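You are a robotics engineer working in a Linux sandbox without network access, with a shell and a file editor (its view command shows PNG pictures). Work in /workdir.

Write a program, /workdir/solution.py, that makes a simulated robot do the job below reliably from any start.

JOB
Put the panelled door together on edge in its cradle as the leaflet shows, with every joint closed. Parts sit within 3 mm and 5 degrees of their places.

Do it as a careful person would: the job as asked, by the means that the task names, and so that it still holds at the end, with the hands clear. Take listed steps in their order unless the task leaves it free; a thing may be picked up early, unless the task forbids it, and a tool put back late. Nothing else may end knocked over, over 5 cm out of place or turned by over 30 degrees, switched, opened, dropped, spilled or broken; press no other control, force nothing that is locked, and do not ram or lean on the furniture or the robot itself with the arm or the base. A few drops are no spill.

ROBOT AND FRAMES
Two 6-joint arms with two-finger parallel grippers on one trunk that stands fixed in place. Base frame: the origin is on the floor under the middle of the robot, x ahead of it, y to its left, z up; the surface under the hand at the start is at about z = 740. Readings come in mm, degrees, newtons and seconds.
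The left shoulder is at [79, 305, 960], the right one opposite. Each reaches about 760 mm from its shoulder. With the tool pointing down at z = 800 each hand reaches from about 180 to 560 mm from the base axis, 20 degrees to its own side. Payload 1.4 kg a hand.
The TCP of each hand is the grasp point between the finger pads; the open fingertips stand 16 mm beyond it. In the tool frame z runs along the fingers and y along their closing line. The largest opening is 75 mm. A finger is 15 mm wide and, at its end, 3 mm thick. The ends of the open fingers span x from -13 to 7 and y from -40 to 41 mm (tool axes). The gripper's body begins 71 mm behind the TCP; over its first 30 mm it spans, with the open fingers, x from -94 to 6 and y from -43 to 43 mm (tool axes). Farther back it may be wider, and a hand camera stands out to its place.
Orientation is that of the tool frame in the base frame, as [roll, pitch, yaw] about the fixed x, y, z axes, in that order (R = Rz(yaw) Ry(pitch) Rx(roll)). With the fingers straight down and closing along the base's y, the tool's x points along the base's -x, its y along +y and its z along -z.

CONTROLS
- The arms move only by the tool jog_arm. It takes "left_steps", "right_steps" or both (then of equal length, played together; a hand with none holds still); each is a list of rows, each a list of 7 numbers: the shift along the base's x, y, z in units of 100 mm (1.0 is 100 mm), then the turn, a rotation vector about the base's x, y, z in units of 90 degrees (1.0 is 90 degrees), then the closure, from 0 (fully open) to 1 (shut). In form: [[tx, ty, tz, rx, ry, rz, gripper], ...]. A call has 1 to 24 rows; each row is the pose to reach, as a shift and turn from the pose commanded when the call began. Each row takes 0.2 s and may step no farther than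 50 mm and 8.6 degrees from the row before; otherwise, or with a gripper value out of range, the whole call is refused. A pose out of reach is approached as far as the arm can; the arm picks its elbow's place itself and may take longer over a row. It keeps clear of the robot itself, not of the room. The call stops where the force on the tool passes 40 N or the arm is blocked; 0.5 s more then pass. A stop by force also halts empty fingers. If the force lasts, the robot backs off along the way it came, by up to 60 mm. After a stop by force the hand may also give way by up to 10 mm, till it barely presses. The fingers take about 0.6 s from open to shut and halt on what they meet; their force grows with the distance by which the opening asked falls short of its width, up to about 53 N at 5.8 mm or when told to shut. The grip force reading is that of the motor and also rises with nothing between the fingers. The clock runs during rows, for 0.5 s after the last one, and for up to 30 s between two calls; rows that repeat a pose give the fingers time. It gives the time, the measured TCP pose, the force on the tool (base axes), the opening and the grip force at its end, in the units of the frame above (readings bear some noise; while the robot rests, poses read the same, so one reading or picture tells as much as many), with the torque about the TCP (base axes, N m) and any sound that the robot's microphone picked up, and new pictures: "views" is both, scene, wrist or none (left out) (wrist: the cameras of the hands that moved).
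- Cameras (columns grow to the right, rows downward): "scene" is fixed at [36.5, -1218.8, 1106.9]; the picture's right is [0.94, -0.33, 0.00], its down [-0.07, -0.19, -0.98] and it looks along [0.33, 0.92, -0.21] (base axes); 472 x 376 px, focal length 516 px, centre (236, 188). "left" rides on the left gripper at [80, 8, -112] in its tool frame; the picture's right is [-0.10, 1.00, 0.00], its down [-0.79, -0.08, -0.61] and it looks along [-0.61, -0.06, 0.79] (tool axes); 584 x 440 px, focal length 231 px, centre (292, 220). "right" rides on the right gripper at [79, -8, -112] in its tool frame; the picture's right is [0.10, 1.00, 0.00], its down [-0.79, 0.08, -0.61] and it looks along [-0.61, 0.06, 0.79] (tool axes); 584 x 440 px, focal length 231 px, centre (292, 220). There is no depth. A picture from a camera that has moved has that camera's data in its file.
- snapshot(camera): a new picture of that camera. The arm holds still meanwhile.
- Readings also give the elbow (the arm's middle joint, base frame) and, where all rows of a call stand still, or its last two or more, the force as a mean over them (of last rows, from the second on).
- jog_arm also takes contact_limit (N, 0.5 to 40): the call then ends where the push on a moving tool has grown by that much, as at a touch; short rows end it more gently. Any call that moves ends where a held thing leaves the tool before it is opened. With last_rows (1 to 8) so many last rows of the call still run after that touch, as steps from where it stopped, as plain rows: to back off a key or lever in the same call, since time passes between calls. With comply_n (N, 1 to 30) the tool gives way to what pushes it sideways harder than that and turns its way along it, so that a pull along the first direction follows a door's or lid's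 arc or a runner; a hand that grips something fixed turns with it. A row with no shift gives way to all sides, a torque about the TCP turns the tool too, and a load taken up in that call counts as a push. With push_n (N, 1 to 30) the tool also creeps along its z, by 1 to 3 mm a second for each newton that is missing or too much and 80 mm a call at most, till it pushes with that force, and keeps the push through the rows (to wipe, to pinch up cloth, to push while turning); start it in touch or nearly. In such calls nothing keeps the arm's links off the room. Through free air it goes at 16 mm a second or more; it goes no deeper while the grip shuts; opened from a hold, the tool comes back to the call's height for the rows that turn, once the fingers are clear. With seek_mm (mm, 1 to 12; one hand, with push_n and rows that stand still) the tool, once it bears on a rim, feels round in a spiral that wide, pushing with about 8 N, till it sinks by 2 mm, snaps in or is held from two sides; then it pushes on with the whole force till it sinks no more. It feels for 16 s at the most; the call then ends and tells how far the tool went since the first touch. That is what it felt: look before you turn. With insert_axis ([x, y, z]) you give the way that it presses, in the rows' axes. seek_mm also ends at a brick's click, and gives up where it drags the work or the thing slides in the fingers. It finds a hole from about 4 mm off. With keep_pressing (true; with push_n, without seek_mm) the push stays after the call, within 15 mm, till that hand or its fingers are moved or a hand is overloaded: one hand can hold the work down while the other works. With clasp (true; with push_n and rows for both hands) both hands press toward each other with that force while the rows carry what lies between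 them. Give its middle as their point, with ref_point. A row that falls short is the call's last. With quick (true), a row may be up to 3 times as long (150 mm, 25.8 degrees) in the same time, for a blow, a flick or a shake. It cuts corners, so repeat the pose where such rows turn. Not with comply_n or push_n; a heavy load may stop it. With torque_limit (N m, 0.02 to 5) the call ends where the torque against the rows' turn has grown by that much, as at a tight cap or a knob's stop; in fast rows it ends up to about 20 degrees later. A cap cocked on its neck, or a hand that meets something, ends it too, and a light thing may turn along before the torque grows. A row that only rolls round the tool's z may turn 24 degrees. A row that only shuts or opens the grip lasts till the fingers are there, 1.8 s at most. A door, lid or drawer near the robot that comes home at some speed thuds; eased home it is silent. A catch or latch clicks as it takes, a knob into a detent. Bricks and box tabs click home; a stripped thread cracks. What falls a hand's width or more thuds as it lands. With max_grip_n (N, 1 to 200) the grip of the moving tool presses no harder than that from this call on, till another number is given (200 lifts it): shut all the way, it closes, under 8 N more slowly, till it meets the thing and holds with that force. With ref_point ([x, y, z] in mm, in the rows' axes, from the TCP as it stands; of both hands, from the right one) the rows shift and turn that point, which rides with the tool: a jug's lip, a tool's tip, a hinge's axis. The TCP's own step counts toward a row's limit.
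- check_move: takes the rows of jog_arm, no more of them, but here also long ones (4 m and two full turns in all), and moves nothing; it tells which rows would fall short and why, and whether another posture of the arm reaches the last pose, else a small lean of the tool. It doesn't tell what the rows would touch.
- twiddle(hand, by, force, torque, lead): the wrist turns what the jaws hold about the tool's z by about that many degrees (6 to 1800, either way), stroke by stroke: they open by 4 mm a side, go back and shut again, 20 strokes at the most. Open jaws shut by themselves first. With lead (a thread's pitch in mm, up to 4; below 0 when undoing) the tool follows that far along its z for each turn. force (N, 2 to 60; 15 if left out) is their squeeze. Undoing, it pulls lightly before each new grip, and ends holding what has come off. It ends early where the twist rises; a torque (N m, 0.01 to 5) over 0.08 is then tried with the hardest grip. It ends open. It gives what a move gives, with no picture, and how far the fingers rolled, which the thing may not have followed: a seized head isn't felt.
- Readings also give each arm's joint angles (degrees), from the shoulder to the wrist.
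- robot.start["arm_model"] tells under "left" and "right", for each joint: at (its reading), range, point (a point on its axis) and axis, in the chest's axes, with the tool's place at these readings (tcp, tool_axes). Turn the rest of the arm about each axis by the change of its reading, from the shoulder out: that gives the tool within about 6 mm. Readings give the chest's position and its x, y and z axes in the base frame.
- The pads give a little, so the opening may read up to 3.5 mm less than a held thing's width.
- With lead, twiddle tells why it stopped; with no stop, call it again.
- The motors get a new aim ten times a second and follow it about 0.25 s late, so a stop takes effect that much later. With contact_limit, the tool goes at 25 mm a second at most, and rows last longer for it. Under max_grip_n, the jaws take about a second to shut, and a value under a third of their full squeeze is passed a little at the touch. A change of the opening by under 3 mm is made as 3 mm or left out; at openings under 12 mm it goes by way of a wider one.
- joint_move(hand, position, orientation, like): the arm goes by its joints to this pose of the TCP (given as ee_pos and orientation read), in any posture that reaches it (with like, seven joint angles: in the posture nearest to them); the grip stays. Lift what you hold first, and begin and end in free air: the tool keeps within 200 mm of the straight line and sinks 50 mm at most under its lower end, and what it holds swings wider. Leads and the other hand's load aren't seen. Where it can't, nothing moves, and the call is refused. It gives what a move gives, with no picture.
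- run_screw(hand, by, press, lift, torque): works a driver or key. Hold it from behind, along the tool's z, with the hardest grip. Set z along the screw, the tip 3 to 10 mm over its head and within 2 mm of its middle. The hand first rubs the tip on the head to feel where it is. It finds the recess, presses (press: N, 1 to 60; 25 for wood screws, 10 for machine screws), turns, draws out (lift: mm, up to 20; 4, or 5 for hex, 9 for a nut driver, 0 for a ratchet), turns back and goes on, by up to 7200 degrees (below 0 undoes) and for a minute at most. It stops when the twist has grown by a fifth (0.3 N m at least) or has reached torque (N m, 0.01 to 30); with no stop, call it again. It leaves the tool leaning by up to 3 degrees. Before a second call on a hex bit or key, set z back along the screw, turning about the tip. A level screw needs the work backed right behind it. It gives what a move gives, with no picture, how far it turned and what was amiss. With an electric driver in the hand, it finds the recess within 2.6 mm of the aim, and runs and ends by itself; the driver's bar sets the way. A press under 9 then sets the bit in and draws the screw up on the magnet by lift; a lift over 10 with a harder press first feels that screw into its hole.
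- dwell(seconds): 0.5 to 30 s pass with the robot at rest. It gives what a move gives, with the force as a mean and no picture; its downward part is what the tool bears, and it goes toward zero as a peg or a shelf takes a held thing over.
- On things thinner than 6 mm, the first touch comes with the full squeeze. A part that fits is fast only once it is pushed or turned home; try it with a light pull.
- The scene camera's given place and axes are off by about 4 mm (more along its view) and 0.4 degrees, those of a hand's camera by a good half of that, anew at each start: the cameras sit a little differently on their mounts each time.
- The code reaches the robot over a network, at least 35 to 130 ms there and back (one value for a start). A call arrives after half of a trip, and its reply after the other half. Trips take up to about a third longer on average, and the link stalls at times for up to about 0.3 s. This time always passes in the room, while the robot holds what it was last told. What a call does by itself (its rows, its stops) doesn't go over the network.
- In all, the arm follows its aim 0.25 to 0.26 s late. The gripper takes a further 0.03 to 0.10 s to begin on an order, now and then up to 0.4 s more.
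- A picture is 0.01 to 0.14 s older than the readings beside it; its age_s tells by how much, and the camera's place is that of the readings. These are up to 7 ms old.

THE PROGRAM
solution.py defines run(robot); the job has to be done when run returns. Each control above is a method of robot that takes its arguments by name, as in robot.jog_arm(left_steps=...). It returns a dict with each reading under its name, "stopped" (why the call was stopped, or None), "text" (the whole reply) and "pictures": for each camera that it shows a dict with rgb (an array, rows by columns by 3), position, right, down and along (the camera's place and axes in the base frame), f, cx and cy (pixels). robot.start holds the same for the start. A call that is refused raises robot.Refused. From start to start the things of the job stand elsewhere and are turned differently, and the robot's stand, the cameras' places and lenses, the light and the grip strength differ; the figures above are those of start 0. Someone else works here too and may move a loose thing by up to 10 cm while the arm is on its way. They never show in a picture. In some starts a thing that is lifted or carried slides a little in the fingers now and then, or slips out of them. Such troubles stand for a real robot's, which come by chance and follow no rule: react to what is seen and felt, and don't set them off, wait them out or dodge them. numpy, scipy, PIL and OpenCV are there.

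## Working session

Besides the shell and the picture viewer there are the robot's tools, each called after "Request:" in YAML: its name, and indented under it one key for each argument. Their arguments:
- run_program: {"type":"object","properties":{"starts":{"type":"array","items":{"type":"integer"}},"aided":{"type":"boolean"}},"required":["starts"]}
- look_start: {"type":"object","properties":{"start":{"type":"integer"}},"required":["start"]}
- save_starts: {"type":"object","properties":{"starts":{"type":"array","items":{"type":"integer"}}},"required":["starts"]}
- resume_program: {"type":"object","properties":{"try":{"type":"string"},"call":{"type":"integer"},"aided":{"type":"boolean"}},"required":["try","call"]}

Start 0 reads:
t: 0.0
left_ee_pos: [307.7, 377.5, 962.9]
left_orientation: [179.4, -1.2, -179.5]
left_force: [0.8, 0.6, 0.5]
left_torque: [0.02, -0.01, 0.04]
left_width: 75.0
left_finger_force: 0.1
left_joint angles: [-14.4, 7.5, 0.0, 100.7, 72.8, 90.9, -13.9]
left_elbow: [113.0, 314.2, 1221.8]
right_ee_pos: [291.7, -265.6, 1026.0]
right_orientation: [179.5, 0.2, -179.7]
right_force: [0.2, -0.6, -0.2]
right_torque: [0.03, -0.04, -0.01]
right_width: 75.0
right_finger_force: 0.1
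right_joint angles: [6.9, 1.8, 0.0, 92.3, 85.7, 89.5, 6.5]
right_elbow: [88.1, -297.0, 1224.2]
chest position: [0.1, 0.1, 960.0]
chest axes: [[1.0, 0.0, 0.0], [0.0, 1.0, 0.0], [0.0, 0.0, 1.0]]
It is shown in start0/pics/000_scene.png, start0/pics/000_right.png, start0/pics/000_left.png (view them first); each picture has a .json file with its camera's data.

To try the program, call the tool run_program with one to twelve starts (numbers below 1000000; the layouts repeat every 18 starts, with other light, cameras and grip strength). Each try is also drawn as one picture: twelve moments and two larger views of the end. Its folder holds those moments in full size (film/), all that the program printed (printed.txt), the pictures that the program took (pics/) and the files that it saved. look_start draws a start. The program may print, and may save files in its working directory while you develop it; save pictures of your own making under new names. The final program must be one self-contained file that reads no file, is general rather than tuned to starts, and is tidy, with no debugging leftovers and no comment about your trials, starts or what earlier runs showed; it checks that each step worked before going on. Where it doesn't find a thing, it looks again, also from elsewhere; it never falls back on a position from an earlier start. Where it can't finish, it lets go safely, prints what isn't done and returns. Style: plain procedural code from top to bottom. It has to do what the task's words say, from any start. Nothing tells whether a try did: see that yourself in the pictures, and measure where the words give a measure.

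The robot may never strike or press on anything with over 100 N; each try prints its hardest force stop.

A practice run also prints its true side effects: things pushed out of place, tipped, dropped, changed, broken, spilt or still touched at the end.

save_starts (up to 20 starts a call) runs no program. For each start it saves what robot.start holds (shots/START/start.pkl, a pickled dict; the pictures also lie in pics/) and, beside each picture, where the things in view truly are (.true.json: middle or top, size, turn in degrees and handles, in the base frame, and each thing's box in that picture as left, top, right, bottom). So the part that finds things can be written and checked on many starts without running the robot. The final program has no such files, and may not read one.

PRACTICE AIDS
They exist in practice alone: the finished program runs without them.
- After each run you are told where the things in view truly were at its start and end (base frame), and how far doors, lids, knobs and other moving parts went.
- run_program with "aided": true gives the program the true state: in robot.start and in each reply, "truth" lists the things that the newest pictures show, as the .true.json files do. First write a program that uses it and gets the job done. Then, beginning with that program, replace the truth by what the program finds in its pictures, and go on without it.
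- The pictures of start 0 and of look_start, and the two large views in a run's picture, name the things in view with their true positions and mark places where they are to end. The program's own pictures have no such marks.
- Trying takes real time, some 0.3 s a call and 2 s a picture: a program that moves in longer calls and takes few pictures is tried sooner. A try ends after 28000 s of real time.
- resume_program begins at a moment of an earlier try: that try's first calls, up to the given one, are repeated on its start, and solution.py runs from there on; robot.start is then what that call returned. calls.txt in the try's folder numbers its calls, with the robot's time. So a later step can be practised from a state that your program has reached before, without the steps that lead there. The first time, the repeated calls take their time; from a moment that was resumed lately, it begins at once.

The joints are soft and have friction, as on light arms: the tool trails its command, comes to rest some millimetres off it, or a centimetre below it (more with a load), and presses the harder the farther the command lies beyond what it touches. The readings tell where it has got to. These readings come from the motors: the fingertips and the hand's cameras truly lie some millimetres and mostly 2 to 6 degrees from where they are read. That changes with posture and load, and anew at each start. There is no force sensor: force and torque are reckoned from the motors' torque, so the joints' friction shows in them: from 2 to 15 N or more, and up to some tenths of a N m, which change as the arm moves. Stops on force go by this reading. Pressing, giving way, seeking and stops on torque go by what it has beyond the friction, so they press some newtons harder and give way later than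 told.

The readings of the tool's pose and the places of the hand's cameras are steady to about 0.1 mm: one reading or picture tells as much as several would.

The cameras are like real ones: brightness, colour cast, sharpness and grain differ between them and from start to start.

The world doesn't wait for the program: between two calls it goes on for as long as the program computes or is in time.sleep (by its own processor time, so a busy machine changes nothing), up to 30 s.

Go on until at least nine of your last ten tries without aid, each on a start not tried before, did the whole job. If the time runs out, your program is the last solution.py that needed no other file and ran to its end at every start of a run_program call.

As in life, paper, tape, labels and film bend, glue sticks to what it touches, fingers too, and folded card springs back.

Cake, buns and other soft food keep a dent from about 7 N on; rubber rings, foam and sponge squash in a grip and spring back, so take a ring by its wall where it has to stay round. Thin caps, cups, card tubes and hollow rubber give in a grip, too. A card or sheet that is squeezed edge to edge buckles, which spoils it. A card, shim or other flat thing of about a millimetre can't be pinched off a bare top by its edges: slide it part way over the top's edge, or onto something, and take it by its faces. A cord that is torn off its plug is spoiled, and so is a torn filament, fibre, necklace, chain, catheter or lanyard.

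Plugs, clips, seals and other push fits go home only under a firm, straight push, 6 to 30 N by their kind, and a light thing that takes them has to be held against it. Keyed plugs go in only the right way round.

```bash
cd /workdir; ls -laR . | head -50; cat start0/pics/*.json; nproc; free -g; python3 -V; pip list 2>/dev/null
```

```text
.:
total 16
drwxr-xr-x  4 agent agent 4096 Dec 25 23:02 .
drwxr-xr-x 22 root  root  4096 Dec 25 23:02 ..
drwxr-xr-x  2 agent agent 4096 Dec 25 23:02 pics
drwxr-xr-x  3 agent agent 4096 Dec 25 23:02 start0

./pics:
total 8
drwxr-xr-x 2 agent agent 4096 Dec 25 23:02 .
drwxr-xr-x 4 agent agent 4096 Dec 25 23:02 ..

./start0:
total 12
drwxr-xr-x 3 agent agent 4096 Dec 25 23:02 .
drwxr-xr-x 4 agent agent 4096 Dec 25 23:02 ..
drwxr-xr-x 2 agent agent 4096 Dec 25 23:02 pics

./start0/pics:
total 1024
drwxr-xr-x 2 agent agent   4096 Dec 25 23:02 .
drwxr-xr-x 3 agent agent   4096 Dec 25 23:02 ..
-rw-r--r-- 1 agent agent    196 Jan  1  1970 000_left.json
-rw-r--r-- 1 agent agent 370117 Jan  1  1970 000_left.png
-rw-r--r-- 1 agent agent    197 Jan  1  1970 000_right.json
-rw-r--r-- 1 agent agent 338083 Jan  1  1970 000_right.png
-rw-r--r-- 1 agent agent    197 Jan  1  1970 000_scene.json
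-rw-r--r-- 1 agent agent 314209 Jan  1  1970 000_scene.png
{"position": [229.9, 383.3, 1076.6], "right": [0.0898, 0.9959, 0.0082], "down": [0.8003, -0.077, 0.5947], "along": [0.5929, -0.0469, -0.8039], "f": 231.0, "cx": 292.0, "cy": 220.0, "age_s": 0.109}{"position": [211.4, -275.1, 1137.7], "right": [-0.1023, 0.9947, 0.0091], "down": [0.7853, 0.0752, 0.6145], "along": [0.6106, 0.0701, -0.7889], "f": 231.0, "cx": 292.0, "cy": 220.0, "age_s": 0.103}{"position": [36.5, -1218.8, 1106.9], "right": [0.9432, -0.3322, 0.0], "down": [-0.0683, -0.1938, -0.9787], "along": [0.3251, 0.9231, -0.2055], "f": 516.5, "cx": 236.0, "cy": 188.0, "age_s": 0.092}2
               total        used        free      shared  buff/cache   available
Mem:               3           0           3           0           0           3
Swap:              0           0           0
Python 3.13.15
```

View /workdir/start0/pics/000_scene.png

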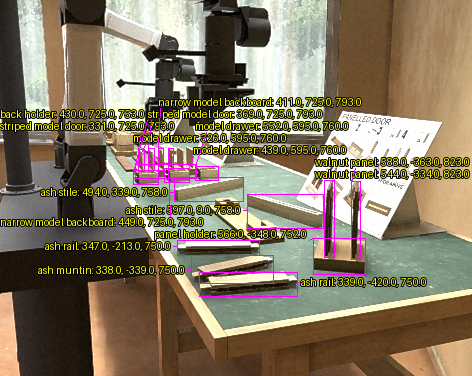

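View /workdir/start0/pics/000_right.png

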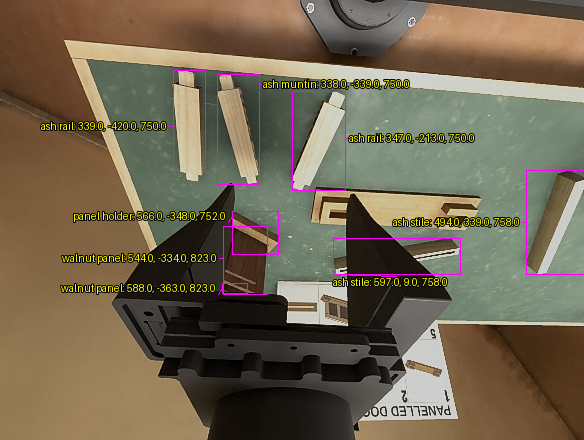

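View /workdir/start0/pics/000_left.png

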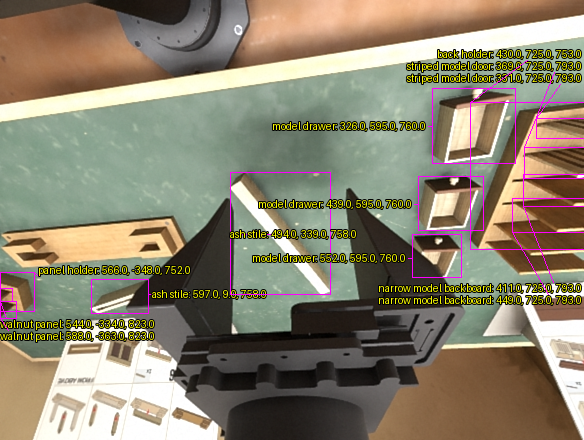

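Request:
save_starts:
  starts: [0,1,2,3,4,5,6,7,8,9,10,11,12,13,14,15,16,17]

```text
shots/0: start.pkl, pics/000_scene.true.json, pics/000_right.true.json, pics/000_left.true.json
shots/1: start.pkl, pics/000_scene.true.json, pics/000_right.true.json, pics/000_left.true.json
shots/2: start.pkl, pics/000_scene.true.json, pics/000_right.true.json, pics/000_left.true.json
shots/3: start.pkl, pics/000_scene.true.json, pics/000_right.true.json, pics/000_left.true.json
shots/4: start.pkl, pics/000_scene.true.json, pics/000_right.true.json, pics/000_left.true.json
shots/5: start.pkl, pics/000_scene.true.json, pics/000_right.true.json, pics/000_left.true.json
shots/6: start.pkl, pics/000_scene.true.json, pics/000_right.true.json, pics/000_left.true.json
shots/7: start.pkl, pics/000_scene.true.json, pics/000_right.true.json, pics/000_left.true.json
shots/8: start.pkl, pics/000_scene.true.json, pics/000_right.true.json, pics/000_left.true.json
shots/9: start.pkl, pics/000_scene.true.json, pics/000_right.true.json, pics/000_left.true.json
shots/10: start.pkl, pics/000_scene.true.json, pics/000_right.true.json, pics/000_left.true.json
shots/11: start.pkl, pics/000_scene.true.json, pics/000_right.true.json, pics/000_left.true.json
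shots/12: start.pkl, pics/000_scene.true.json, pics/000_right.true.json, pics/000_left.true.json
shots/13: start.pkl, pics/000_scene.true.json, pics/000_right.true.json, pics/000_left.true.json
shots/14: start.pkl, pics/000_scene.true.json, pics/000_right.true.json, pics/000_left.true.json
shots/15: start.pkl, pics/000_scene.true.json, pics/000_right.true.json, pics/000_left.true.json
shots/16: start.pkl, pics/000_scene.true.json, pics/000_right.true.json, pics/000_left.true.json
shots/17: start.pkl, pics/000_scene.true.json, pics/000_right.true.json, pics/000_left.true.json
```

Request:
look_start:
  start: 1

```text
t: 0.0
left_ee_pos: [296.2, 402.2, 964.5]
left_orientation: [179.8, -0.9, -179.5]
left_force: [0.2, -0.1, -0.2]
left_torque: [0.01, 0.02, 0.0]
left_width: 75.1
left_finger_force: 0.0
left_joint angles: [-19.9, 6.6, 0.0, 101.3, 73.0, 90.5, -19.3]
left_elbow: [107.0, 317.1, 1221.9]
right_ee_pos: [320.2, -229.8, 1013.9]
right_orientation: [179.3, 0.1, -179.7]
right_force: [-0.4, 0.3, 0.6]
right_torque: [-0.03, 0.01, 0.03]
right_width: 75.1
right_finger_force: 0.2
right_joint angles: [12.7, 9.0, 0.0, 87.1, 83.7, 89.4, 12.4]
right_elbow: [120.2, -285.9, 1220.9]
chest position: [-0.1, 0.0, 960.0]
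chest axes: [[1.0, 0.0, 0.0], [0.0, 1.0, 0.0], [0.0, 0.0, 1.0]]
pictures: runs/002_start1/pics/000_scene.png, runs/002_start1/pics/000_right.png, runs/002_start1/pics/000_left.png
```

```bash
cd /workdir; ls -R shots/0 runs; cat shots/0/pics/*.true.json | head -150; python3 -c "
import pickle
d=pickle.load(open('shots/0/start.pkl','rb'))
for k,v in d.items():
    if k!='pictures': print(k, repr(v))
    else:
        for c,p in v.items(): print(c,{a:(b if a!='rgb' else b.shape) for a,b in p.items()})
"; python3 -c "import cv2,scipy,numpy,PIL;print(cv2.__version__,scipy.__version__,numpy.__version__,PIL.__version__)"; python3 -c "import matplotlib"; python3 -c "import numba"; python3 -c "import torch"; which gcc g++
```

```text
runs:
002_start1

runs/002_start1:
pics

runs/002_start1/pics:
000_left.json
000_left.png
000_right.json
000_right.png
000_scene.json
000_scene.png

shots/0:
pics
start.pkl

shots/0/pics:
000_left.json
000_left.png
000_left.true.json
000_right.json
000_right.png
000_right.true.json
000_scene.json
000_scene.png
000_scene.true.json
{"time_s": 0.0, "things": [{"name": "ash stile", "centre": [597.0, 9.0, 758.0], "size": [280.0, 20.0, 36.0], "yaw": -73.0, "tilt": 0, "foot_top_z": [740.0, 776.0], "box": [91, 279, 148, 313]}, {"name": "ash stile", "centre": [494.0, 339.0, 758.0], "size": [280.0, 20.0, 36.0], "yaw": 25.0, "tilt": 180, "foot_top_z": [740.0, 776.0], "box": [230, 172, 330, 294]}, {"name": "ash rail", "centre": [347.0, -213.0, 750.0], "size": [36.0, 20.0, 174.0], "yaw": -106.0, "tilt": 90, "foot_top_z": [740.0, 760.0]}, {"name": "ash rail", "centre": [339.0, -420.0, 750.0], "size": [36.0, 20.0, 174.0], "yaw": -97.0, "tilt": 90, "foot_top_z": [740.0, 760.0]}, {"name": "ash muntin", "centre": [338.0, -339.0, 750.0], "size": [32.0, 20.0, 174.0],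 "yaw": -79.0, "tilt": 90, "foot_top_z": [740.0, 760.0]}, {"name": "walnut panel", "centre": [544.0, -334.0, 823.0], "size": [100.0, 11.0, 150.0], "yaw": -123.0, "tilt": 0, "foot_top_z": [748.0, 898.0], "box": [0, 288, 12, 301]}, {"name": "walnut panel", "centre": [588.0, -363.0, 823.0], "size": [100.0, 11.0, 150.0], "yaw": -123.0, "tilt": 0, "foot_top_z": [748.0, 898.0], "box": [0, 301, 16, 318]}, {"name": "model drawer", "centre": [326.0, 595.0, 760.0], "size": [61.0, 82.0, 41.0], "yaw": -87.0, "tilt": 0, "foot_top_z": [740.0, 781.0], "box": [432, 88, 515, 163]}, {"name": "model drawer", "centre": [439.0, 595.0, 760.0], "size": [61.0, 82.0, 41.0], "yaw": -90.0, "tilt": 0, "foot_top_z": [740.0, 781.0], "box": [418, 176, 483, 230]}, {"name": "model drawer", "centre": [552.0, 595.0, 760.0], "size": [61.0, 82.0, 41.0], "yaw": -93.0, "tilt": 0, "foot_top_z": [740.0, 781.0], "box": [412, 234, 461, 277]}, {"name": "striped model door", "centre": [331.0, 725.0, 793.0], "size": [98.0, 12.0, 89.0], "yaw": -90.0, "tilt": 0, "foot_top_z": [748.0, 837.0], "box": [536, 118, 584, 138]}, {"name": "striped model door", "centre": [369.0, 725.0, 793.0], "size": [98.0, 12.0, 89.0], "yaw": -90.0, "tilt": 0, "foot_top_z": [748.0, 837.0], "box": [524, 147, 584, 178]}, {"name": "panel holder", "centre": [566.0, -348.0, 752.0], "size": [130.0, 96.0, 25.0], "yaw": -123.0, "tilt": 0, "foot_top_z": [740.0, 765.0], "box": [0, 272, 34, 311]}, {"name": "narrow model backboard", "centre": [411.0, 725.0, 793.0], "size": [68.0, 4.0, 89.0], "yaw": -90.0, "tilt": 0, "foot_top_z": [748.0, 837.0], "box": [523, 174, 584, 206]}, {"name": "narrow model backboard", "centre": [449.0, 725.0, 793.0], "size": [68.0, 4.0, 89.0], "yaw": -90.0, "tilt": 0, "foot_top_z": [748.0, 837.0], "box": [512, 198, 584, 232]}, {"name":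 "back holder", "centre": [430.0, 725.0, 753.0], "size": [116.0, 218.0, 26.0], "yaw": -90.0, "tilt": 0, "foot_top_z": [740.0, 766.0], "box": [470, 102, 584, 249]}]}{"time_s": 0.0, "things": [{"name": "ash stile", "centre": [597.0, 9.0, 758.0], "size": [280.0, 20.0, 36.0], "yaw": -73.0, "tilt": 0, "foot_top_z": [740.0, 776.0], "box": [333, 238, 460, 274]}, {"name": "ash stile", "centre": [494.0, 339.0, 758.0], "size": [280.0, 20.0, 36.0], "yaw": 25.0, "tilt": 180, "foot_top_z": [740.0, 776.0], "box": [526, 170, 584, 274]}, {"name": "ash rail", "centre": [347.0, -213.0, 750.0], "size": [36.0, 20.0, 174.0], "yaw": -106.0, "tilt": 90, "foot_top_z": [740.0, 760.0], "box": [292, 91, 345, 190]}, {"name": "ash rail", "centre": [339.0, -420.0, 750.0], "size": [36.0, 20.0, 174.0], "yaw": -97.0, "tilt": 90, "foot_top_z": [740.0, 760.0], "box": [173, 70, 205, 181]}, {"name": "ash muntin", "centre": [338.0, -339.0, 750.0], "size": [32.0, 20.0, 174.0], "yaw": -79.0, "tilt": 90, "foot_top_z": [740.0, 760.0], "box": [217, 74, 259, 184]}, {"name": "walnut panel", "centre": [544.0, -334.0, 823.0], "size": [100.0, 11.0, 150.0], "yaw": -123.0, "tilt": 0, "foot_top_z": [748.0, 898.0], "box": [223, 226, 267, 294]}, {"name": "walnut panel", "centre": [588.0, -363.0, 823.0], "size": [100.0, 11.0, 150.0], "yaw": -123.0, "tilt": 0, "foot_top_z": [748.0, 898.0], "box": [222, 283, 247, 293]}, {"name": "model drawer", "centre": [326.0, 595.0, 760.0], "size": [61.0, 82.0, 41.0], "yaw": -87.0, "tilt": 0, "foot_top_z": [740.0, 781.0]}, {"name": "model drawer", "centre": [439.0, 595.0, 760.0], "size": [61.0, 82.0, 41.0], "yaw": -90.0, "tilt": 0, "foot_top_z": [740.0, 781.0]}, {"name": "model drawer", "centre": [552.0, 595.0, 760.0], "size": [61.0, 82.0, 41.0], "yaw": -93.0, "tilt": 0, "foot_top_z": [740.0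, 781.0]}, {"name": "striped model door", "centre": [331.0, 725.0, 793.0], "size": [98.0, 12.0, 89.0], "yaw": -90.0, "tilt": 0, "foot_top_z": [748.0, 837.0]}, {"name": "striped model door", "centre": [369.0, 725.0, 793.0], "size": [98.0, 12.0, 89.0], "yaw": -90.0, "tilt": 0, "foot_top_z": [748.0, 837.0]}, {"name": "panel holder", "centre": [566.0, -348.0, 752.0], "size": [130.0, 96.0, 25.0], "yaw": -123.0, "tilt": 0, "foot_top_z": [740.0, 765.0], "box": [232, 211, 278, 254]}, {"name": "narrow model backboard", "centre": [411.0, 725.0, 793.0], "size": [68.0, 4.0, 89.0], "yaw": -90.0, "tilt": 0, "foot_top_z": [748.0, 837.0]}, {"name": "narrow model backboard", "centre": [449.0, 725.0, 793.0], "size": [68.0, 4.0, 89.0], "yaw": -90.0, "tilt": 0, "foot_top_z": [748.0, 837.0]}, {"name": "back holder", "centre": [430.0, 725.0, 753.0], "size": [116.0, 218.0, 26.0], "yaw": -90.0, "tilt": 0, "foot_top_z": [740.0, 766.0]}]}{"time_s": 0.0, "things": [{"name": "ash stile", "centre": [597.0, 9.0, 758.0], "size": [280.0, 20.0, 36.0], "yaw": -73.0, "tilt": 0, "foot_top_z": [740.0, 776.0], "box": [247, 194, 323, 228]}, {"name": "ash stile", "centre": [494.0, 339.0, 758.0], "size": [280.0, 20.0, 36.0], "yaw": 25.0, "tilt": 180, "foot_top_z": [740.0, 776.0], "box": [174, 177, 243, 201]}, {"name": "ash rail", "centre": [347.0, -213.0, 750.0], "size": [36.0, 20.0, 174.0], "yaw": -106.0, "tilt": 90, "foot_top_z": [740.0, 760.0], "box": [177, 240, 259, 255]}, {"name": "ash rail", "centre": [339.0, -420.0, 750.0], "size": [36.0, 20.0, 174.0], "yaw": -97.0, "tilt": 90, "foot_top_z": [740.0, 760.0], "box": [199, 272, 297, 296]}, {"name": "ash muntin", "centre": [338.0, -339.0, 750.0], "size": [32.0, 20.0, 174.0], "yaw": -79.0, "tilt": 90, "foot_top_z": [740.0, 760.0], "box": [191, 255, 273, 283]},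 {"name": "walnut panel", "centre": [544.0, -334.0, 823.0], "size": [100.0, 11.0, 150.0], "yaw": -123.0, "tilt": 0, "foot_top_z": [748.0, 898.0], "box": [324, 180, 334, 257]}, {"name": "walnut panel", "centre": [588.0, -363.0, 823.0], "size": [100.0, 11.0, 150.0], "yaw": -123.0, "tilt": 0, "foot_top_z": [748.0, 898.0], "box": [351, 181, 360, 259]}, {"name": "model drawer", "centre": [326.0, 595.0, 760.0], "size": [61.0, 82.0, 41.0], "yaw": -87.0, "tilt": 0, "foot_top_z": [740.0, 781.0], "box": [133, 170, 158, 184]}, {"name": "model drawer", "centre": [439.0, 595.0, 760.0], "size": [61.0, 82.0, 41.0], "yaw": -90.0, "tilt": 0, "foot_top_z": [740.0, 781.0], "box": [164, 168, 189, 182]}, {"name": "model drawer", "centre": [552.0, 595.0, 760.0], "size": [61.0, 82.0, 41.0], "yaw": -93.0, "tilt": 0, "foot_top_z": [740.0, 781.0], "box": [195, 166, 218, 180]}, {"name": "striped model door", "centre": [331.0, 725.0, 793.0], "size": [98.0, 12.0, 89.0], "yaw": -90.0, "tilt": 0, "foot_top_z": [748.0, 837.0], "box": [138, 149, 144, 171]}, {"name": "striped model door", "centre": [369.0, 725.0, 793.0], "size": [98.0, 12.0, 89.0], "yaw": -90.0, "tilt": 0, "foot_top_z": [748.0, 837.0], "box": [148, 148, 154, 170]}, {"name": "panel holder", "centre": [566.0, -348.0, 752.0], "size": [130.0, 96.0, 25.0], "yaw": -123.0, "tilt": 0, "foot_top_z": [740.0, 765.0], "box": [313, 238, 365, 274]}, {"name": "narrow model backboard", "centre": [411.0, 725.0, 793.0], "size": [68.0, 4.0, 89.0], "yaw": -90.0, "tilt": 0, "foot_top_z": [748.0, 837.0], "box": [158, 148, 163, 170]}, {"name": "narrow model backboard", "centre": [449.0, 725.0, 793.0], "size": [68.0, 4.0, 89.0], "yaw": -90.0, "tilt": 0, "foot_top_z": [748.0, 837.0], "box": [168, 148, 173, 169]}, {"name": "back holder", "centre": [430.0, 725.0,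 753.0], "size": [116.0, 218.0, 26.0], "yaw": -90.0, "tilt": 0, "foot_top_z": [740.0, 766.0], "box": [135, 164, 196, 178]}]}stopped None
text 't: 0.0\nleft_ee_pos: [307.7, 377.5, 962.9]\nleft_orientation: [179.4, -1.2, -179.5]\nleft_force: [0.8, 0.6, 0.5]\nleft_torque: [0.02, -0.01, 0.04]\nleft_width: 75.0\nleft_finger_force: 0.1\nleft_joint angles: [-14.4, 7.5, 0.0, 100.7, 72.8, 90.9, -13.9]\nleft_elbow: [113.0, 314.2, 1221.8]\nright_ee_pos: [291.7, -265.6, 1026.0]\nright_orientation: [179.5, 0.2, -179.7]\nright_force: [0.2, -0.6, -0.2]\nright_torque: [0.03, -0.04, -0.01]\nright_width: 75.0\nright_finger_force: 0.1\nright_joint angles: [6.9, 1.8, 0.0, 92.3, 85.7, 89.5, 6.5]\nright_elbow: [88.1, -297.0, 1224.2]\nchest position: [0.1, 0.1, 960.0]\nchest axes: [[1.0, 0.0, 0.0], [0.0, 1.0, 0.0], [0.0, 0.0, 1.0]]'
t 0.0
left_ee_pos [307.7, 377.5, 962.9]
left_orientation [179.4, -1.2, -179.5]
left_force [0.8, 0.6, 0.5]
left_torque [0.02, -0.01, 0.04]
left_width 75.0
left_finger_force 0.1
left_joint angles [-14.4, 7.5, 0.0, 100.7, 72.8, 90.9, -13.9]
left_elbow [113.0, 314.2, 1221.8]
right_ee_pos [291.7, -265.6, 1026.0]
right_orientation [179.5, 0.2, -179.7]
right_force [0.2, -0.6, -0.2]
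right_torque [0.03, -0.04, -0.01]
right_width 75.0
right_finger_force 0.1
right_joint angles [6.9, 1.8, 0.0, 92.3, 85.7, 89.5, 6.5]
right_elbow [88.1, -297.0, 1224.2]
chest position [0.1, 0.1, 960.0]
chest axes [[1.0, 0.0, 0.0], [0.0, 1.0, 0.0], [0.0, 0.0, 1.0]]
scene {'position': array([   36.5, -1218.8,  1106.9]), 'right': array([ 0.9432, -0.3322,  0.    ]), 'down': array([-0.0683, -0.1938, -0.9787]), 'along': array([ 0.3251,  0.9231, -0.2055]), 'f': 516.5, 'cx': 236.0, 'cy': 188.0, 'age_s': 0.092, 'rgb': (376, 472, 3)}
right {'position': array([ 211.4, -275.1, 1137.7]), 'right': array([-0.1023,  0.9947,  0.0091]), 'down': array([0.7853, 0.0752, 0.6145]), 'along': array([ 0.6106,  0.0701, -0.7889]), 'f': 231.0, 'cx': 292.0, 'cy': 220.0, 'age_s': 0.103, 'rgb': (440, 584, 3)}
left {'position': array([ 229.9,  383.3, 1076.6]), 'right': array([0.0898, 0.9959, 0.0082]), 'down': array([ 0.8003, -0.077 ,  0.5947]), 'along': array([ 0.5929, -0.0469, -0.8039]), 'f': 231.0, 'cx': 292.0, 'cy': 220.0, 'age_s': 0.109, 'rgb': (440, 584, 3)}
arm_model {'left': {'at': [-14.45, 7.52, 0.0, 100.66, 72.8, 90.88, -13.94], 'range': [[-148.0, 173.0], [-88.0, 118.0], [0.0, 0.0], [2.0, 175.0], [-88.0, 88.0], [2.0, 178.0], [-118.0, 118.0]], 'point': [[60.0, 300.0, -40.9], [79.4, 305.0, 0.0], [79.4, 305.0, 0.0], [112.8, 313.6, 261.7], [356.4, 376.3, 242.3], [393.4, 385.9, 167.6], [354.4, 376.4, 133.0]], 'axis': [[0.0, 0.0, -1.0], [-0.2495, 0.9684, 0.0], [0.0, 0.0, 0.0], [-0.2495, 0.9684, 0.0], [-0.2495, 0.9684, 0.0], [0.9682, 0.2494, -0.0171], [0.0204, -0.0105, 0.9997]], 'slides': [False, False, False, False, False, False, False], 'tcp': [307.8, 377.4, 2.9], 'tool_axes': [[-0.9998, -0.0089, 0.0203], [-0.0087, 0.9999, 0.0107], [-0.0204, 0.0105, -0.9997]]}, 'right': {'at': [6.87, 1.78, 0.0, 92.27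, 85.73, 89.49, 6.54], 'range': [[-148.0, 173.0], [-88.0, 118.0], [0.0, 0.0], [2.0, 175.0], [-88.0, 88.0], [2.0, 178.0], [-118.0, 118.0]], 'point': [[60.0, -300.0, -40.9], [79.9, -297.6, 0.0], [79.9, -297.6, 0.0], [88.0, -296.6, 263.9], [334.8, -266.9, 306.4], [374.3, -262.1, 232.6], [335.2, -266.5, 197.1]], 'axis': [[0.0, 0.0, 1.0], [-0.1196, 0.9928, 0.0], [0.0, 0.0, 0.0], [-0.1196, 0.9928, 0.0], [-0.1196, 0.9928, 0.0], [-0.9928, -0.1196, -0.0038], [0.0027, 0.0094, -1.0]], 'slides': [False, False, False, False, False, False, False], 'tcp': [291.6, -265.6, 66.0], 'tool_axes': [[-1.0, -0.0057, -0.0027], [-0.0058, 0.9999, 0.0093], [0.0027, 0.0094, -1.0]]}}
4.12.0 1.16.1 2.3.5 12.3.0Traceback (most recent call last):
  File "<string>", line 1, in <module>
    import matplotlib
ModuleNotFoundError: No module named 'matplotlib'
Traceback (most recent call last):
  File "<string>", line 1, in <module>
    import numba
ModuleNotFoundError: No module named 'numba'
Traceback (most recent call last):
  File "<string>", line 1, in <module>
    import torch
ModuleNotFoundError: No module named 'torch'
which: no gcc in (/usr/local/sbin:/usr/local/bin:/usr/sbin:/usr/bin:/sbin:/bin)
which: no g++ in (/usr/local/sbin:/usr/local/bin:/usr/sbin:/usr/bin:/sbin:/bin)
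```

View /workdir/runs/002_start1/pics/000_scene.png

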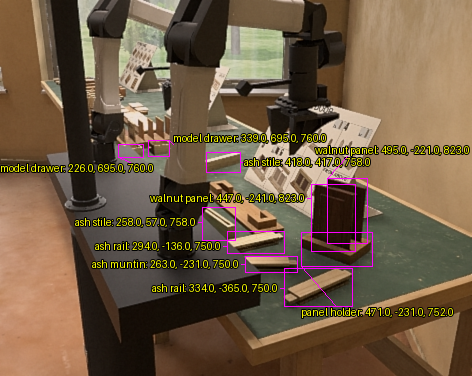

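View /workdir/runs/002_start1/pics/000_right.png

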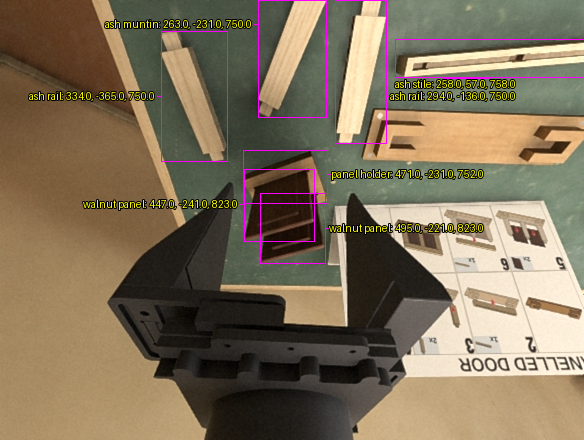

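```bash
cd /workdir; mkdir -p dev; cat > dev/ov.py <<'E'
import pickle,json,numpy as np,cv2
from PIL import Image
for s in range(18):
    d=pickle.load(open(f'shots/{s}/start.pkl','rb'))
    t=json.load(open(f'shots/{s}/pics/000_scene.true.json'))
    print('==',s,d['left_ee_pos'],d['right_ee_pos'],d['chest position'],d['pictures']['scene']['position'],d['pictures']['scene']['f'],d['pictures']['left']['f'],d['pictures']['right']['f'],d['pictures']['left']['rgb'].shape)
    for th in t['things']:
        if 'model' in th['name'] or 'back' in th['name']: continue
        print('  ',th['name'],th['centre'],th['size'],th['yaw'],th['tilt'])
    print('   others',sorted(set(th['name'] for th in t['things'] if 'model' in th['name'] or 'back' in th['name'])))
for g in range(6):
    rows=[]
    for s in range(3*g,3*g+3):
        d=pickle.load(open(f'shots/{s}/start.pkl','rb'))
        ims=[]
        for c in ['scene','left','right']:
            im=d['pictures'][c]['rgb']
            if c!='scene': im=im[::-1,::-1]
            im=cv2.resize(im,(int(im.shape[1]*440/im.shape[0]),440))
            ims.append(im)
        rows.append(np.hstack(ims))
    w=min(r.shape[1] for r in rows)
    Image.fromarray(np.vstack([r[:,:w] for r in rows])).save(f'dev/ov{g}.png')
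E
python3 dev/ov.py
```

```text
== 0 [307.7, 377.5, 962.9] [291.7, -265.6, 1026.0] [0.1, 0.1, 960.0] [   36.5 -1218.8  1106.9] 516.5 231.0 231.0 (440, 584, 3)
   ash stile [597.0, 9.0, 758.0] [280.0, 20.0, 36.0] -73.0 0
   ash stile [494.0, 339.0, 758.0] [280.0, 20.0, 36.0] 25.0 180
   ash rail [347.0, -213.0, 750.0] [36.0, 20.0, 174.0] -106.0 90
   ash rail [339.0, -420.0, 750.0] [36.0, 20.0, 174.0] -97.0 90
   ash muntin [338.0, -339.0, 750.0] [32.0, 20.0, 174.0] -79.0 90
   walnut panel [544.0, -334.0, 823.0] [100.0, 11.0, 150.0] -123.0 0
   walnut panel [588.0, -363.0, 823.0] [100.0, 11.0, 150.0] -123.0 0
   panel holder [566.0, -348.0, 752.0] [130.0, 96.0, 25.0] -123.0 0
   others ['back holder', 'model drawer', 'narrow model backboard', 'striped model door']
== 1 [296.2, 402.2, 964.5] [320.2, -229.8, 1013.9] [-0.1, 0.0, 960.0] [ -200.8 -1097.7  1295.4] 516.5 231.0 231.0 (440, 584, 3)
   ash stile [258.0, 57.0, 758.0] [280.0, 20.0, 36.0] -84.0 0
   ash stile [418.0, 417.0, 758.0] [280.0, 20.0, 36.0] 17.0 180
   ash rail [294.0, -136.0, 750.0] [36.0, 20.0, 174.0] -90.0 90
   ash rail [334.0, -365.0, 750.0] [36.0, 20.0, 174.0] -79.0 90
   ash muntin [263.0, -231.0, 750.0] [32.0, 20.0, 174.0] -115.0 90
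   walnut panel [447.0, -241.0, 823.0] [100.0, 11.0, 150.0] -67.0 0
   walnut panel [495.0, -221.0, 823.0] [100.0, 11.0, 150.0] -67.0 0
   panel holder [471.0, -231.0, 752.0] [130.0, 96.0, 25.0] -67.0 0
   others ['model drawer']
== 2 [313.9, 109.9, 967.0] [280.8, -181.6, 1007.5] [0.0, 0.1, 959.9] [ 181.9 -839.  1088.1] 448.9 231.0 231.0 (440, 584, 3)
   ash stile [341.0, 245.0, 758.0] [280.0, 20.0, 36.0] -127.0 0
   ash stile [406.0, 425.0, 758.0] [280.0, 20.0, 36.0] 3.0 180
   ash rail [366.0, -121.0, 750.0] [36.0, 20.0, 174.0] -99.0 90
   ash rail [354.0, -349.0, 750.0] [36.0, 20.0, 174.0] -91.0 90
   ash muntin [393.0, -265.0, 750.0] [32.0, 20.0, 174.0] -85.0 90
   walnut panel [539.0, -269.0, 823.0] [100.0, 11.0, 150.0] -107.0 0
   walnut panel [589.0, -284.0, 823.0] [100.0, 11.0, 150.0] -107.0 0
   panel holder [564.0, -277.0, 752.0] [130.0, 96.0, 25.0] -107.0 0
   others []
== 3 [305.8, 379.5, 964.5] [349.1, -340.7, 966.3] [0.0, 0.2, 960.0] [  -1.6 -845.3 1120.9] 475.6 231.0 231.0 (440, 584, 3)
   ash stile [549.0, 30.0, 758.0] [280.0, 20.0, 36.0] -91.0 0
   ash stile [560.0, 311.0, 758.0] [280.0, 20.0, 36.0] -13.0 180
   ash rail [432.0, -258.0, 750.0] [36.0, 20.0, 174.0] -105.0 90
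   ash rail [431.0, -454.0, 750.0] [36.0, 20.0, 174.0] -72.0 90
   ash muntin [433.0, -369.0, 750.0] [32.0, 20.0, 174.0] -92.0 90
   walnut panel [633.0, -328.0, 823.0] [100.0, 11.0, 150.0] -122.0 0
   walnut panel [677.0, -356.0, 823.0] [100.0, 11.0, 150.0] -122.0 0
   panel holder [655.0, -342.0, 752.0] [130.0, 96.0, 25.0] -122.0 0
   others ['back holder', 'model drawer', 'narrow model backboard', 'striped model door']
== 4 [297.5, 147.7, 1022.6] [278.7, -434.5, 963.5] [-0.0, -0.0, 960.0] [   3.3  946.3 1124.4] 416.6 231.0 231.0 (440, 584, 3)
   ash stile [388.0, 395.0, 758.0] [280.0, 20.0, 36.0] -7.0 0
   ash stile [391.0, 483.0, 758.0] [280.0, 20.0, 36.0] 8.0 180
   ash rail [302.0, -63.0, 750.0] [36.0, 20.0, 174.0] -94.0 90
   ash rail [348.0, -222.0, 750.0] [36.0, 20.0, 174.0] -75.0 90
   ash muntin [360.0, -124.0, 750.0] [32.0, 20.0, 174.0] -93.0 90
   walnut panel [516.0, -107.0, 823.0] [100.0, 11.0, 150.0] -118.0 0
   walnut panel [561.0, -132.0, 823.0] [100.0, 11.0, 150.0] -118.0 0
   others []
== 5 [296.4, 153.3, 1003.3] [262.4, -460.6, 963.7] [-0.2, 0.0, 960.2] [ -40.  1082.2 1450.6] 516.5 231.0 231.0 (440, 584, 3)
   ash stile [615.0, 158.0, 758.0] [280.0, 20.0, 36.0] 104.0 0
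   ash stile [523.0, 385.0, 758.0] [280.0, 20.0, 36.0] -5.0 180
   ash rail [355.0, -47.0, 750.0] [36.0, 20.0, 174.0] -85.0 90
   ash rail [494.0, -253.0, 750.0] [36.0, 20.0, 174.0] -69.0 90
   ash muntin [384.0, -168.0, 750.0] [32.0, 20.0, 174.0] -90.0 90
   walnut panel [556.0, -97.0, 823.0] [100.0, 11.0, 150.0] -98.0 0
   walnut panel [607.0, -104.0, 823.0] [100.0, 11.0, 150.0] -98.0 0
   others []
== 6 [265.0, 463.5, 1009.0] [263.7, -463.7, 964.4] [-0.2, -0.1, 959.8] [ -96.8 1233.1 1152.8] 516.5 231.0 231.0 (440, 584, 3)
   ash stile [596.0, 226.0, 758.0] [280.0, 20.0, 36.0] 116.0 0
   ash stile [488.0, 479.0, 758.0] [280.0, 20.0, 36.0] -11.0 180
   ash rail [337.0, -86.0, 750.0] [36.0, 20.0, 174.0] -96.0 90
   ash rail [415.0, -301.0, 750.0] [36.0, 20.0, 174.0] -62.0 90
   ash muntin [402.0, -163.0, 750.0] [32.0, 20.0, 174.0] -101.0 90
   walnut panel [558.0, -101.0, 823.0] [100.0, 11.0, 150.0] -94.0 0
   walnut panel [610.0, -105.0, 823.0] [100.0, 11.0, 150.0] -94.0 0
   others ['model drawer']
== 7 [292.4, 160.5, 1027.4] [278.7, -441.0, 963.8] [-0.1, 0.1, 960.1] [ 424.  1044.  1068.4] 460.7 231.0 231.0 (440, 584, 3)
   ash stile [457.0, 434.0, 758.0] [280.0, 20.0, 36.0] -175.0 0
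   ash stile [495.0, 536.0, 758.0] [280.0, 20.0, 36.0] -12.0 180
   ash rail [455.0, -59.0, 750.0] [36.0, 20.0, 174.0] -75.0 90
   ash rail [485.0, -271.0, 750.0] [36.0, 20.0, 174.0] -117.0 90
   ash muntin [440.0, -170.0, 750.0] [32.0, 20.0, 174.0] -87.0 90
   walnut panel [614.0, -130.0, 823.0] [100.0, 11.0, 150.0] -63.0 0
   walnut panel [661.0, -107.0, 823.0] [100.0, 11.0, 150.0] -63.0 0
   others []
== 8 [311.0, 120.7, 1003.4] [259.5, -463.2, 1020.2] [0.1, -0.2, 959.9] [-326.7 1114.  1412.7] 516.5 231.0 231.0 (440, 584, 3)
   ash stile [388.0, 136.0, 758.0] [280.0, 20.0, 36.0] 104.0 0
   ash stile [541.0, 555.0, 758.0] [280.0, 20.0, 36.0] 0.0 180
   ash rail [503.0, -47.0, 750.0] [36.0, 20.0, 174.0] -94.0 90
   ash rail [437.0, -208.0, 750.0] [36.0, 20.0, 174.0] -78.0 90
   ash muntin [405.0, -114.0, 750.0] [32.0, 20.0, 174.0] -93.0 90
   walnut panel [593.0, -165.0, 823.0] [100.0, 11.0, 150.0] -116.0 0
   walnut panel [640.0, -187.0, 823.0] [100.0, 11.0, 150.0] -116.0 0
   others []
== 9 [272.3, 27.0, 968.0] [303.7, -251.5, 986.0] [-0.0, 0.1, 960.2] [ -189.5 -1493.1  1445.4] 516.5 231.0 231.0 (440, 584, 3)
   ash stile [432.0, 204.0, 758.0] [280.0, 20.0, 36.0] 169.0 0
   ash stile [373.0, 329.0, 758.0] [280.0, 20.0, 36.0] -7.0 180
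   ash rail [327.0, -223.0, 750.0] [36.0, 20.0, 174.0] -105.0 90
   ash rail [317.0, -402.0, 750.0] [36.0, 20.0, 174.0] -98.0 90
   ash muntin [349.0, -307.0, 750.0] [32.0, 20.0, 174.0] -89.0 90
   walnut panel [513.0, -285.0, 823.0] [100.0, 11.0, 150.0] -94.0 0
   walnut panel [565.0, -288.0, 823.0] [100.0, 11.0, 150.0] -94.0 0
   panel holder [539.0, -287.0, 752.0] [130.0, 96.0, 25.0] -94.0 0
   others []
== 10 [269.8, 44.4, 997.8] [329.5, -281.1, 966.4] [0.2, -0.1, 959.9] [ -54.3  747.4 1183.8] 463.6 231.0 231.0 (440, 584, 3)
   ash stile [332.0, 76.0, 758.0] [280.0, 20.0, 36.0] 92.0 0
   ash stile [415.0, 348.0, 758.0] [280.0, 20.0, 36.0] 9.0 180
   ash rail [426.0, -193.0, 750.0] [36.0, 20.0, 174.0] -125.0 90
   ash rail [444.0, -406.0, 750.0] [36.0, 20.0, 174.0] -74.0 90
   ash muntin [365.0, -300.0, 750.0] [32.0, 20.0, 174.0] -88.0 90
   walnut panel [560.0, -247.0, 823.0] [100.0, 11.0, 150.0] -84.0 0
   walnut panel [611.0, -241.0, 823.0] [100.0, 11.0, 150.0] -84.0 0
   panel holder [585.0, -244.0, 752.0] [130.0, 96.0, 25.0] -84.0 0
   others []
== 11 [305.1, 382.9, 965.0] [340.4, -350.7, 966.2] [-0.0, 0.1, 960.0] [  -16.8 -1199.7  1380.9] 516.5 231.0 231.0 (440, 584, 3)
   ash stile [391.0, 85.0, 758.0] [280.0, 20.0, 36.0] -122.0 0
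   ash stile [497.0, 291.0, 758.0] [280.0, 20.0, 36.0] -6.0 180
   ash rail [404.0, -217.0, 750.0] [36.0, 20.0, 174.0] -122.0 90
   ash rail [473.0, -474.0, 750.0] [36.0, 20.0, 174.0] -83.0 90
   ash muntin [436.0, -362.0, 750.0] [32.0, 20.0, 174.0] -72.0 90
   walnut panel [606.0, -362.0, 823.0] [100.0, 11.0, 150.0] -84.0 0
   walnut panel [658.0, -357.0, 823.0] [100.0, 11.0, 150.0] -84.0 0
   panel holder [632.0, -360.0, 752.0] [130.0, 96.0, 25.0] -84.0 0
   others ['back holder', 'model drawer', 'narrow model backboard', 'striped model door']
== 12 [270.4, 42.1, 967.4] [233.1, -496.2, 963.9] [-0.3, 0.0, 960.0] [ -18.4 1153.8 1147.9] 516.5 231.0 231.0 (440, 584, 3)
   ash stile [417.0, 230.0, 758.0] [280.0, 20.0, 36.0] 23.0 0
   ash stile [485.0, 373.0, 758.0] [280.0, 20.0, 36.0] 9.0 180
   ash rail [343.0, -151.0, 750.0] [36.0, 20.0, 174.0] -120.0 90
   ash rail [452.0, -406.0, 750.0] [36.0, 20.0, 174.0] -125.0 90
   ash muntin [348.0, -248.0, 750.0] [32.0, 20.0, 174.0] -91.0 90
   walnut panel [621.0, -274.0, 823.0] [100.0, 11.0, 150.0] -53.0 0
   walnut panel [663.0, -243.0, 823.0] [100.0, 11.0, 150.0] -53.0 0
   others []
== 13 [271.7, -7.6, 969.0] [264.0, -292.9, 998.9] [-0.1, -0.1, 960.1] [ 175.8  764.9 1281.4] 386.9 231.0 231.0 (440, 584, 3)
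   ash stile [306.0, 219.0, 758.0] [280.0, 20.0, 36.0] -165.0 0
   ash stile [354.0, 339.0, 758.0] [280.0, 20.0, 36.0] -3.0 180
   ash rail [267.0, -245.0, 750.0] [36.0, 20.0, 174.0] -100.0 90
   ash rail [258.0, -442.0, 750.0] [36.0, 20.0, 174.0] -78.0 90
   ash muntin [275.0, -330.0, 750.0] [32.0, 20.0, 174.0] -90.0 90
   walnut panel [425.0, -317.0, 823.0] [100.0, 11.0, 150.0] -76.0 0
   walnut panel [476.0, -305.0, 823.0] [100.0, 11.0, 150.0] -76.0 0
   panel holder [450.0, -311.0, 752.0] [130.0, 96.0, 25.0] -76.0 0
   leaflet [667.0, 31.0, 873.0] [420.0, 193.0, 265.0] -94.0 0
   others []
== 14 [287.7, 424.8, 963.0] [316.8, -236.5, 965.5] [-0.1, -0.0, 960.1] [-206.8  637.9 1135.5] 412.6 231.0 231.0 (440, 584, 3)
   ash stile [345.0, 138.0, 758.0] [280.0, 20.0, 36.0] -68.0 0
   ash stile [400.0, 386.0, 758.0] [280.0, 20.0, 36.0] 1.0 180
   ash rail [338.0, -181.0, 750.0] [36.0, 20.0, 174.0] -93.0 90
   ash rail [358.0, -320.0, 750.0] [36.0, 20.0, 174.0] -103.0 90
   ash muntin [359.0, -243.0, 750.0] [32.0, 20.0, 174.0] -92.0 90
   walnut panel [646.0, -178.0, 823.0] [100.0, 11.0, 150.0] -87.0 0
   walnut panel [697.0, -175.0, 823.0] [100.0, 11.0, 150.0] -87.0 0
   panel holder [672.0, -176.0, 752.0] [130.0, 96.0, 25.0] -87.0 0
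   others ['model drawer', 'striped model door']
== 15 [297.4, 152.1, 965.6] [303.4, -133.0, 1008.3] [0.1, 0.1, 960.0] [  18.8 -744.4 1214.8] 467.4 231.0 231.0 (440, 584, 3)
   ash stile [464.0, 332.0, 758.0] [280.0, 20.0, 36.0] 150.0 0
   ash stile [445.0, 487.0, 758.0] [280.0, 20.0, 36.0] -7.0 180
   ash rail [305.0, -127.0, 750.0] [36.0, 20.0, 174.0] -82.0 90
   ash rail [413.0, -317.0, 750.0] [36.0, 20.0, 174.0] -96.0 90
   ash muntin [410.0, -231.0, 750.0] [32.0, 20.0, 174.0] -95.0 90
   walnut panel [511.0, -98.0, 823.0] [100.0, 11.0, 150.0] -94.0 0
   walnut panel [563.0, -102.0, 823.0] [100.0, 11.0, 150.0] -94.0 0
   panel holder [537.0, -100.0, 752.0] [130.0, 96.0, 25.0] -94.0 0
   leaflet [732.0, 147.0, 873.0] [420.0, 193.0, 265.0] -90.0 0
   others []
== 16 [308.7, 122.3, 966.9] [255.6, -466.7, 999.2] [-0.1, -0.0, 960.1] [ -99.7  849.2 1065. ] 406.4 231.0 231.0 (440, 584, 3)
   ash stile [307.0, 257.0, 758.0] [280.0, 20.0, 36.0] 89.0 0
   ash stile [433.0, 462.0, 758.0] [280.0, 20.0, 36.0] -10.0 180
   ash rail [341.0, -90.0, 750.0] [36.0, 20.0, 174.0] -114.0 90
   ash rail [434.0, -283.0, 750.0] [36.0, 20.0, 174.0] -91.0 90
   ash muntin [283.0, -220.0, 750.0] [32.0, 20.0, 174.0] -88.0 90
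   walnut panel [530.0, -147.0, 823.0] [100.0, 11.0, 150.0] -74.0 0
   walnut panel [580.0, -133.0, 823.0] [100.0, 11.0, 150.0] -74.0 0
   panel holder [555.0, -140.0, 752.0] [130.0, 96.0, 25.0] -74.0 0
   others []
== 17 [343.1, 196.4, 966.0] [283.1, -432.7, 963.7] [-0.1, -0.2, 960.0] [ 275.2 1136.7 1089.4] 469.0 231.0 231.0 (440, 584, 3)
   ash stile [324.0, 594.0, 758.0] [280.0, 20.0, 36.0] -154.0 0
   ash stile [334.0, 349.0, 758.0] [280.0, 20.0, 36.0] 21.0 180
   ash rail [344.0, -100.0, 750.0] [36.0, 20.0, 174.0] -99.0 90
   ash rail [367.0, -304.0, 750.0] [36.0, 20.0, 174.0] -125.0 90
   ash muntin [389.0, -184.0, 750.0] [32.0, 20.0, 174.0] -78.0 90
   walnut panel [532.0, -141.0, 823.0] [100.0, 11.0, 150.0] -88.0 0
   walnut panel [584.0, -139.0, 823.0] [100.0, 11.0, 150.0] -88.0 0
   leaflet [680.0, 230.0, 873.0] [420.0, 193.0, 265.0] -96.0 0
   others []
```

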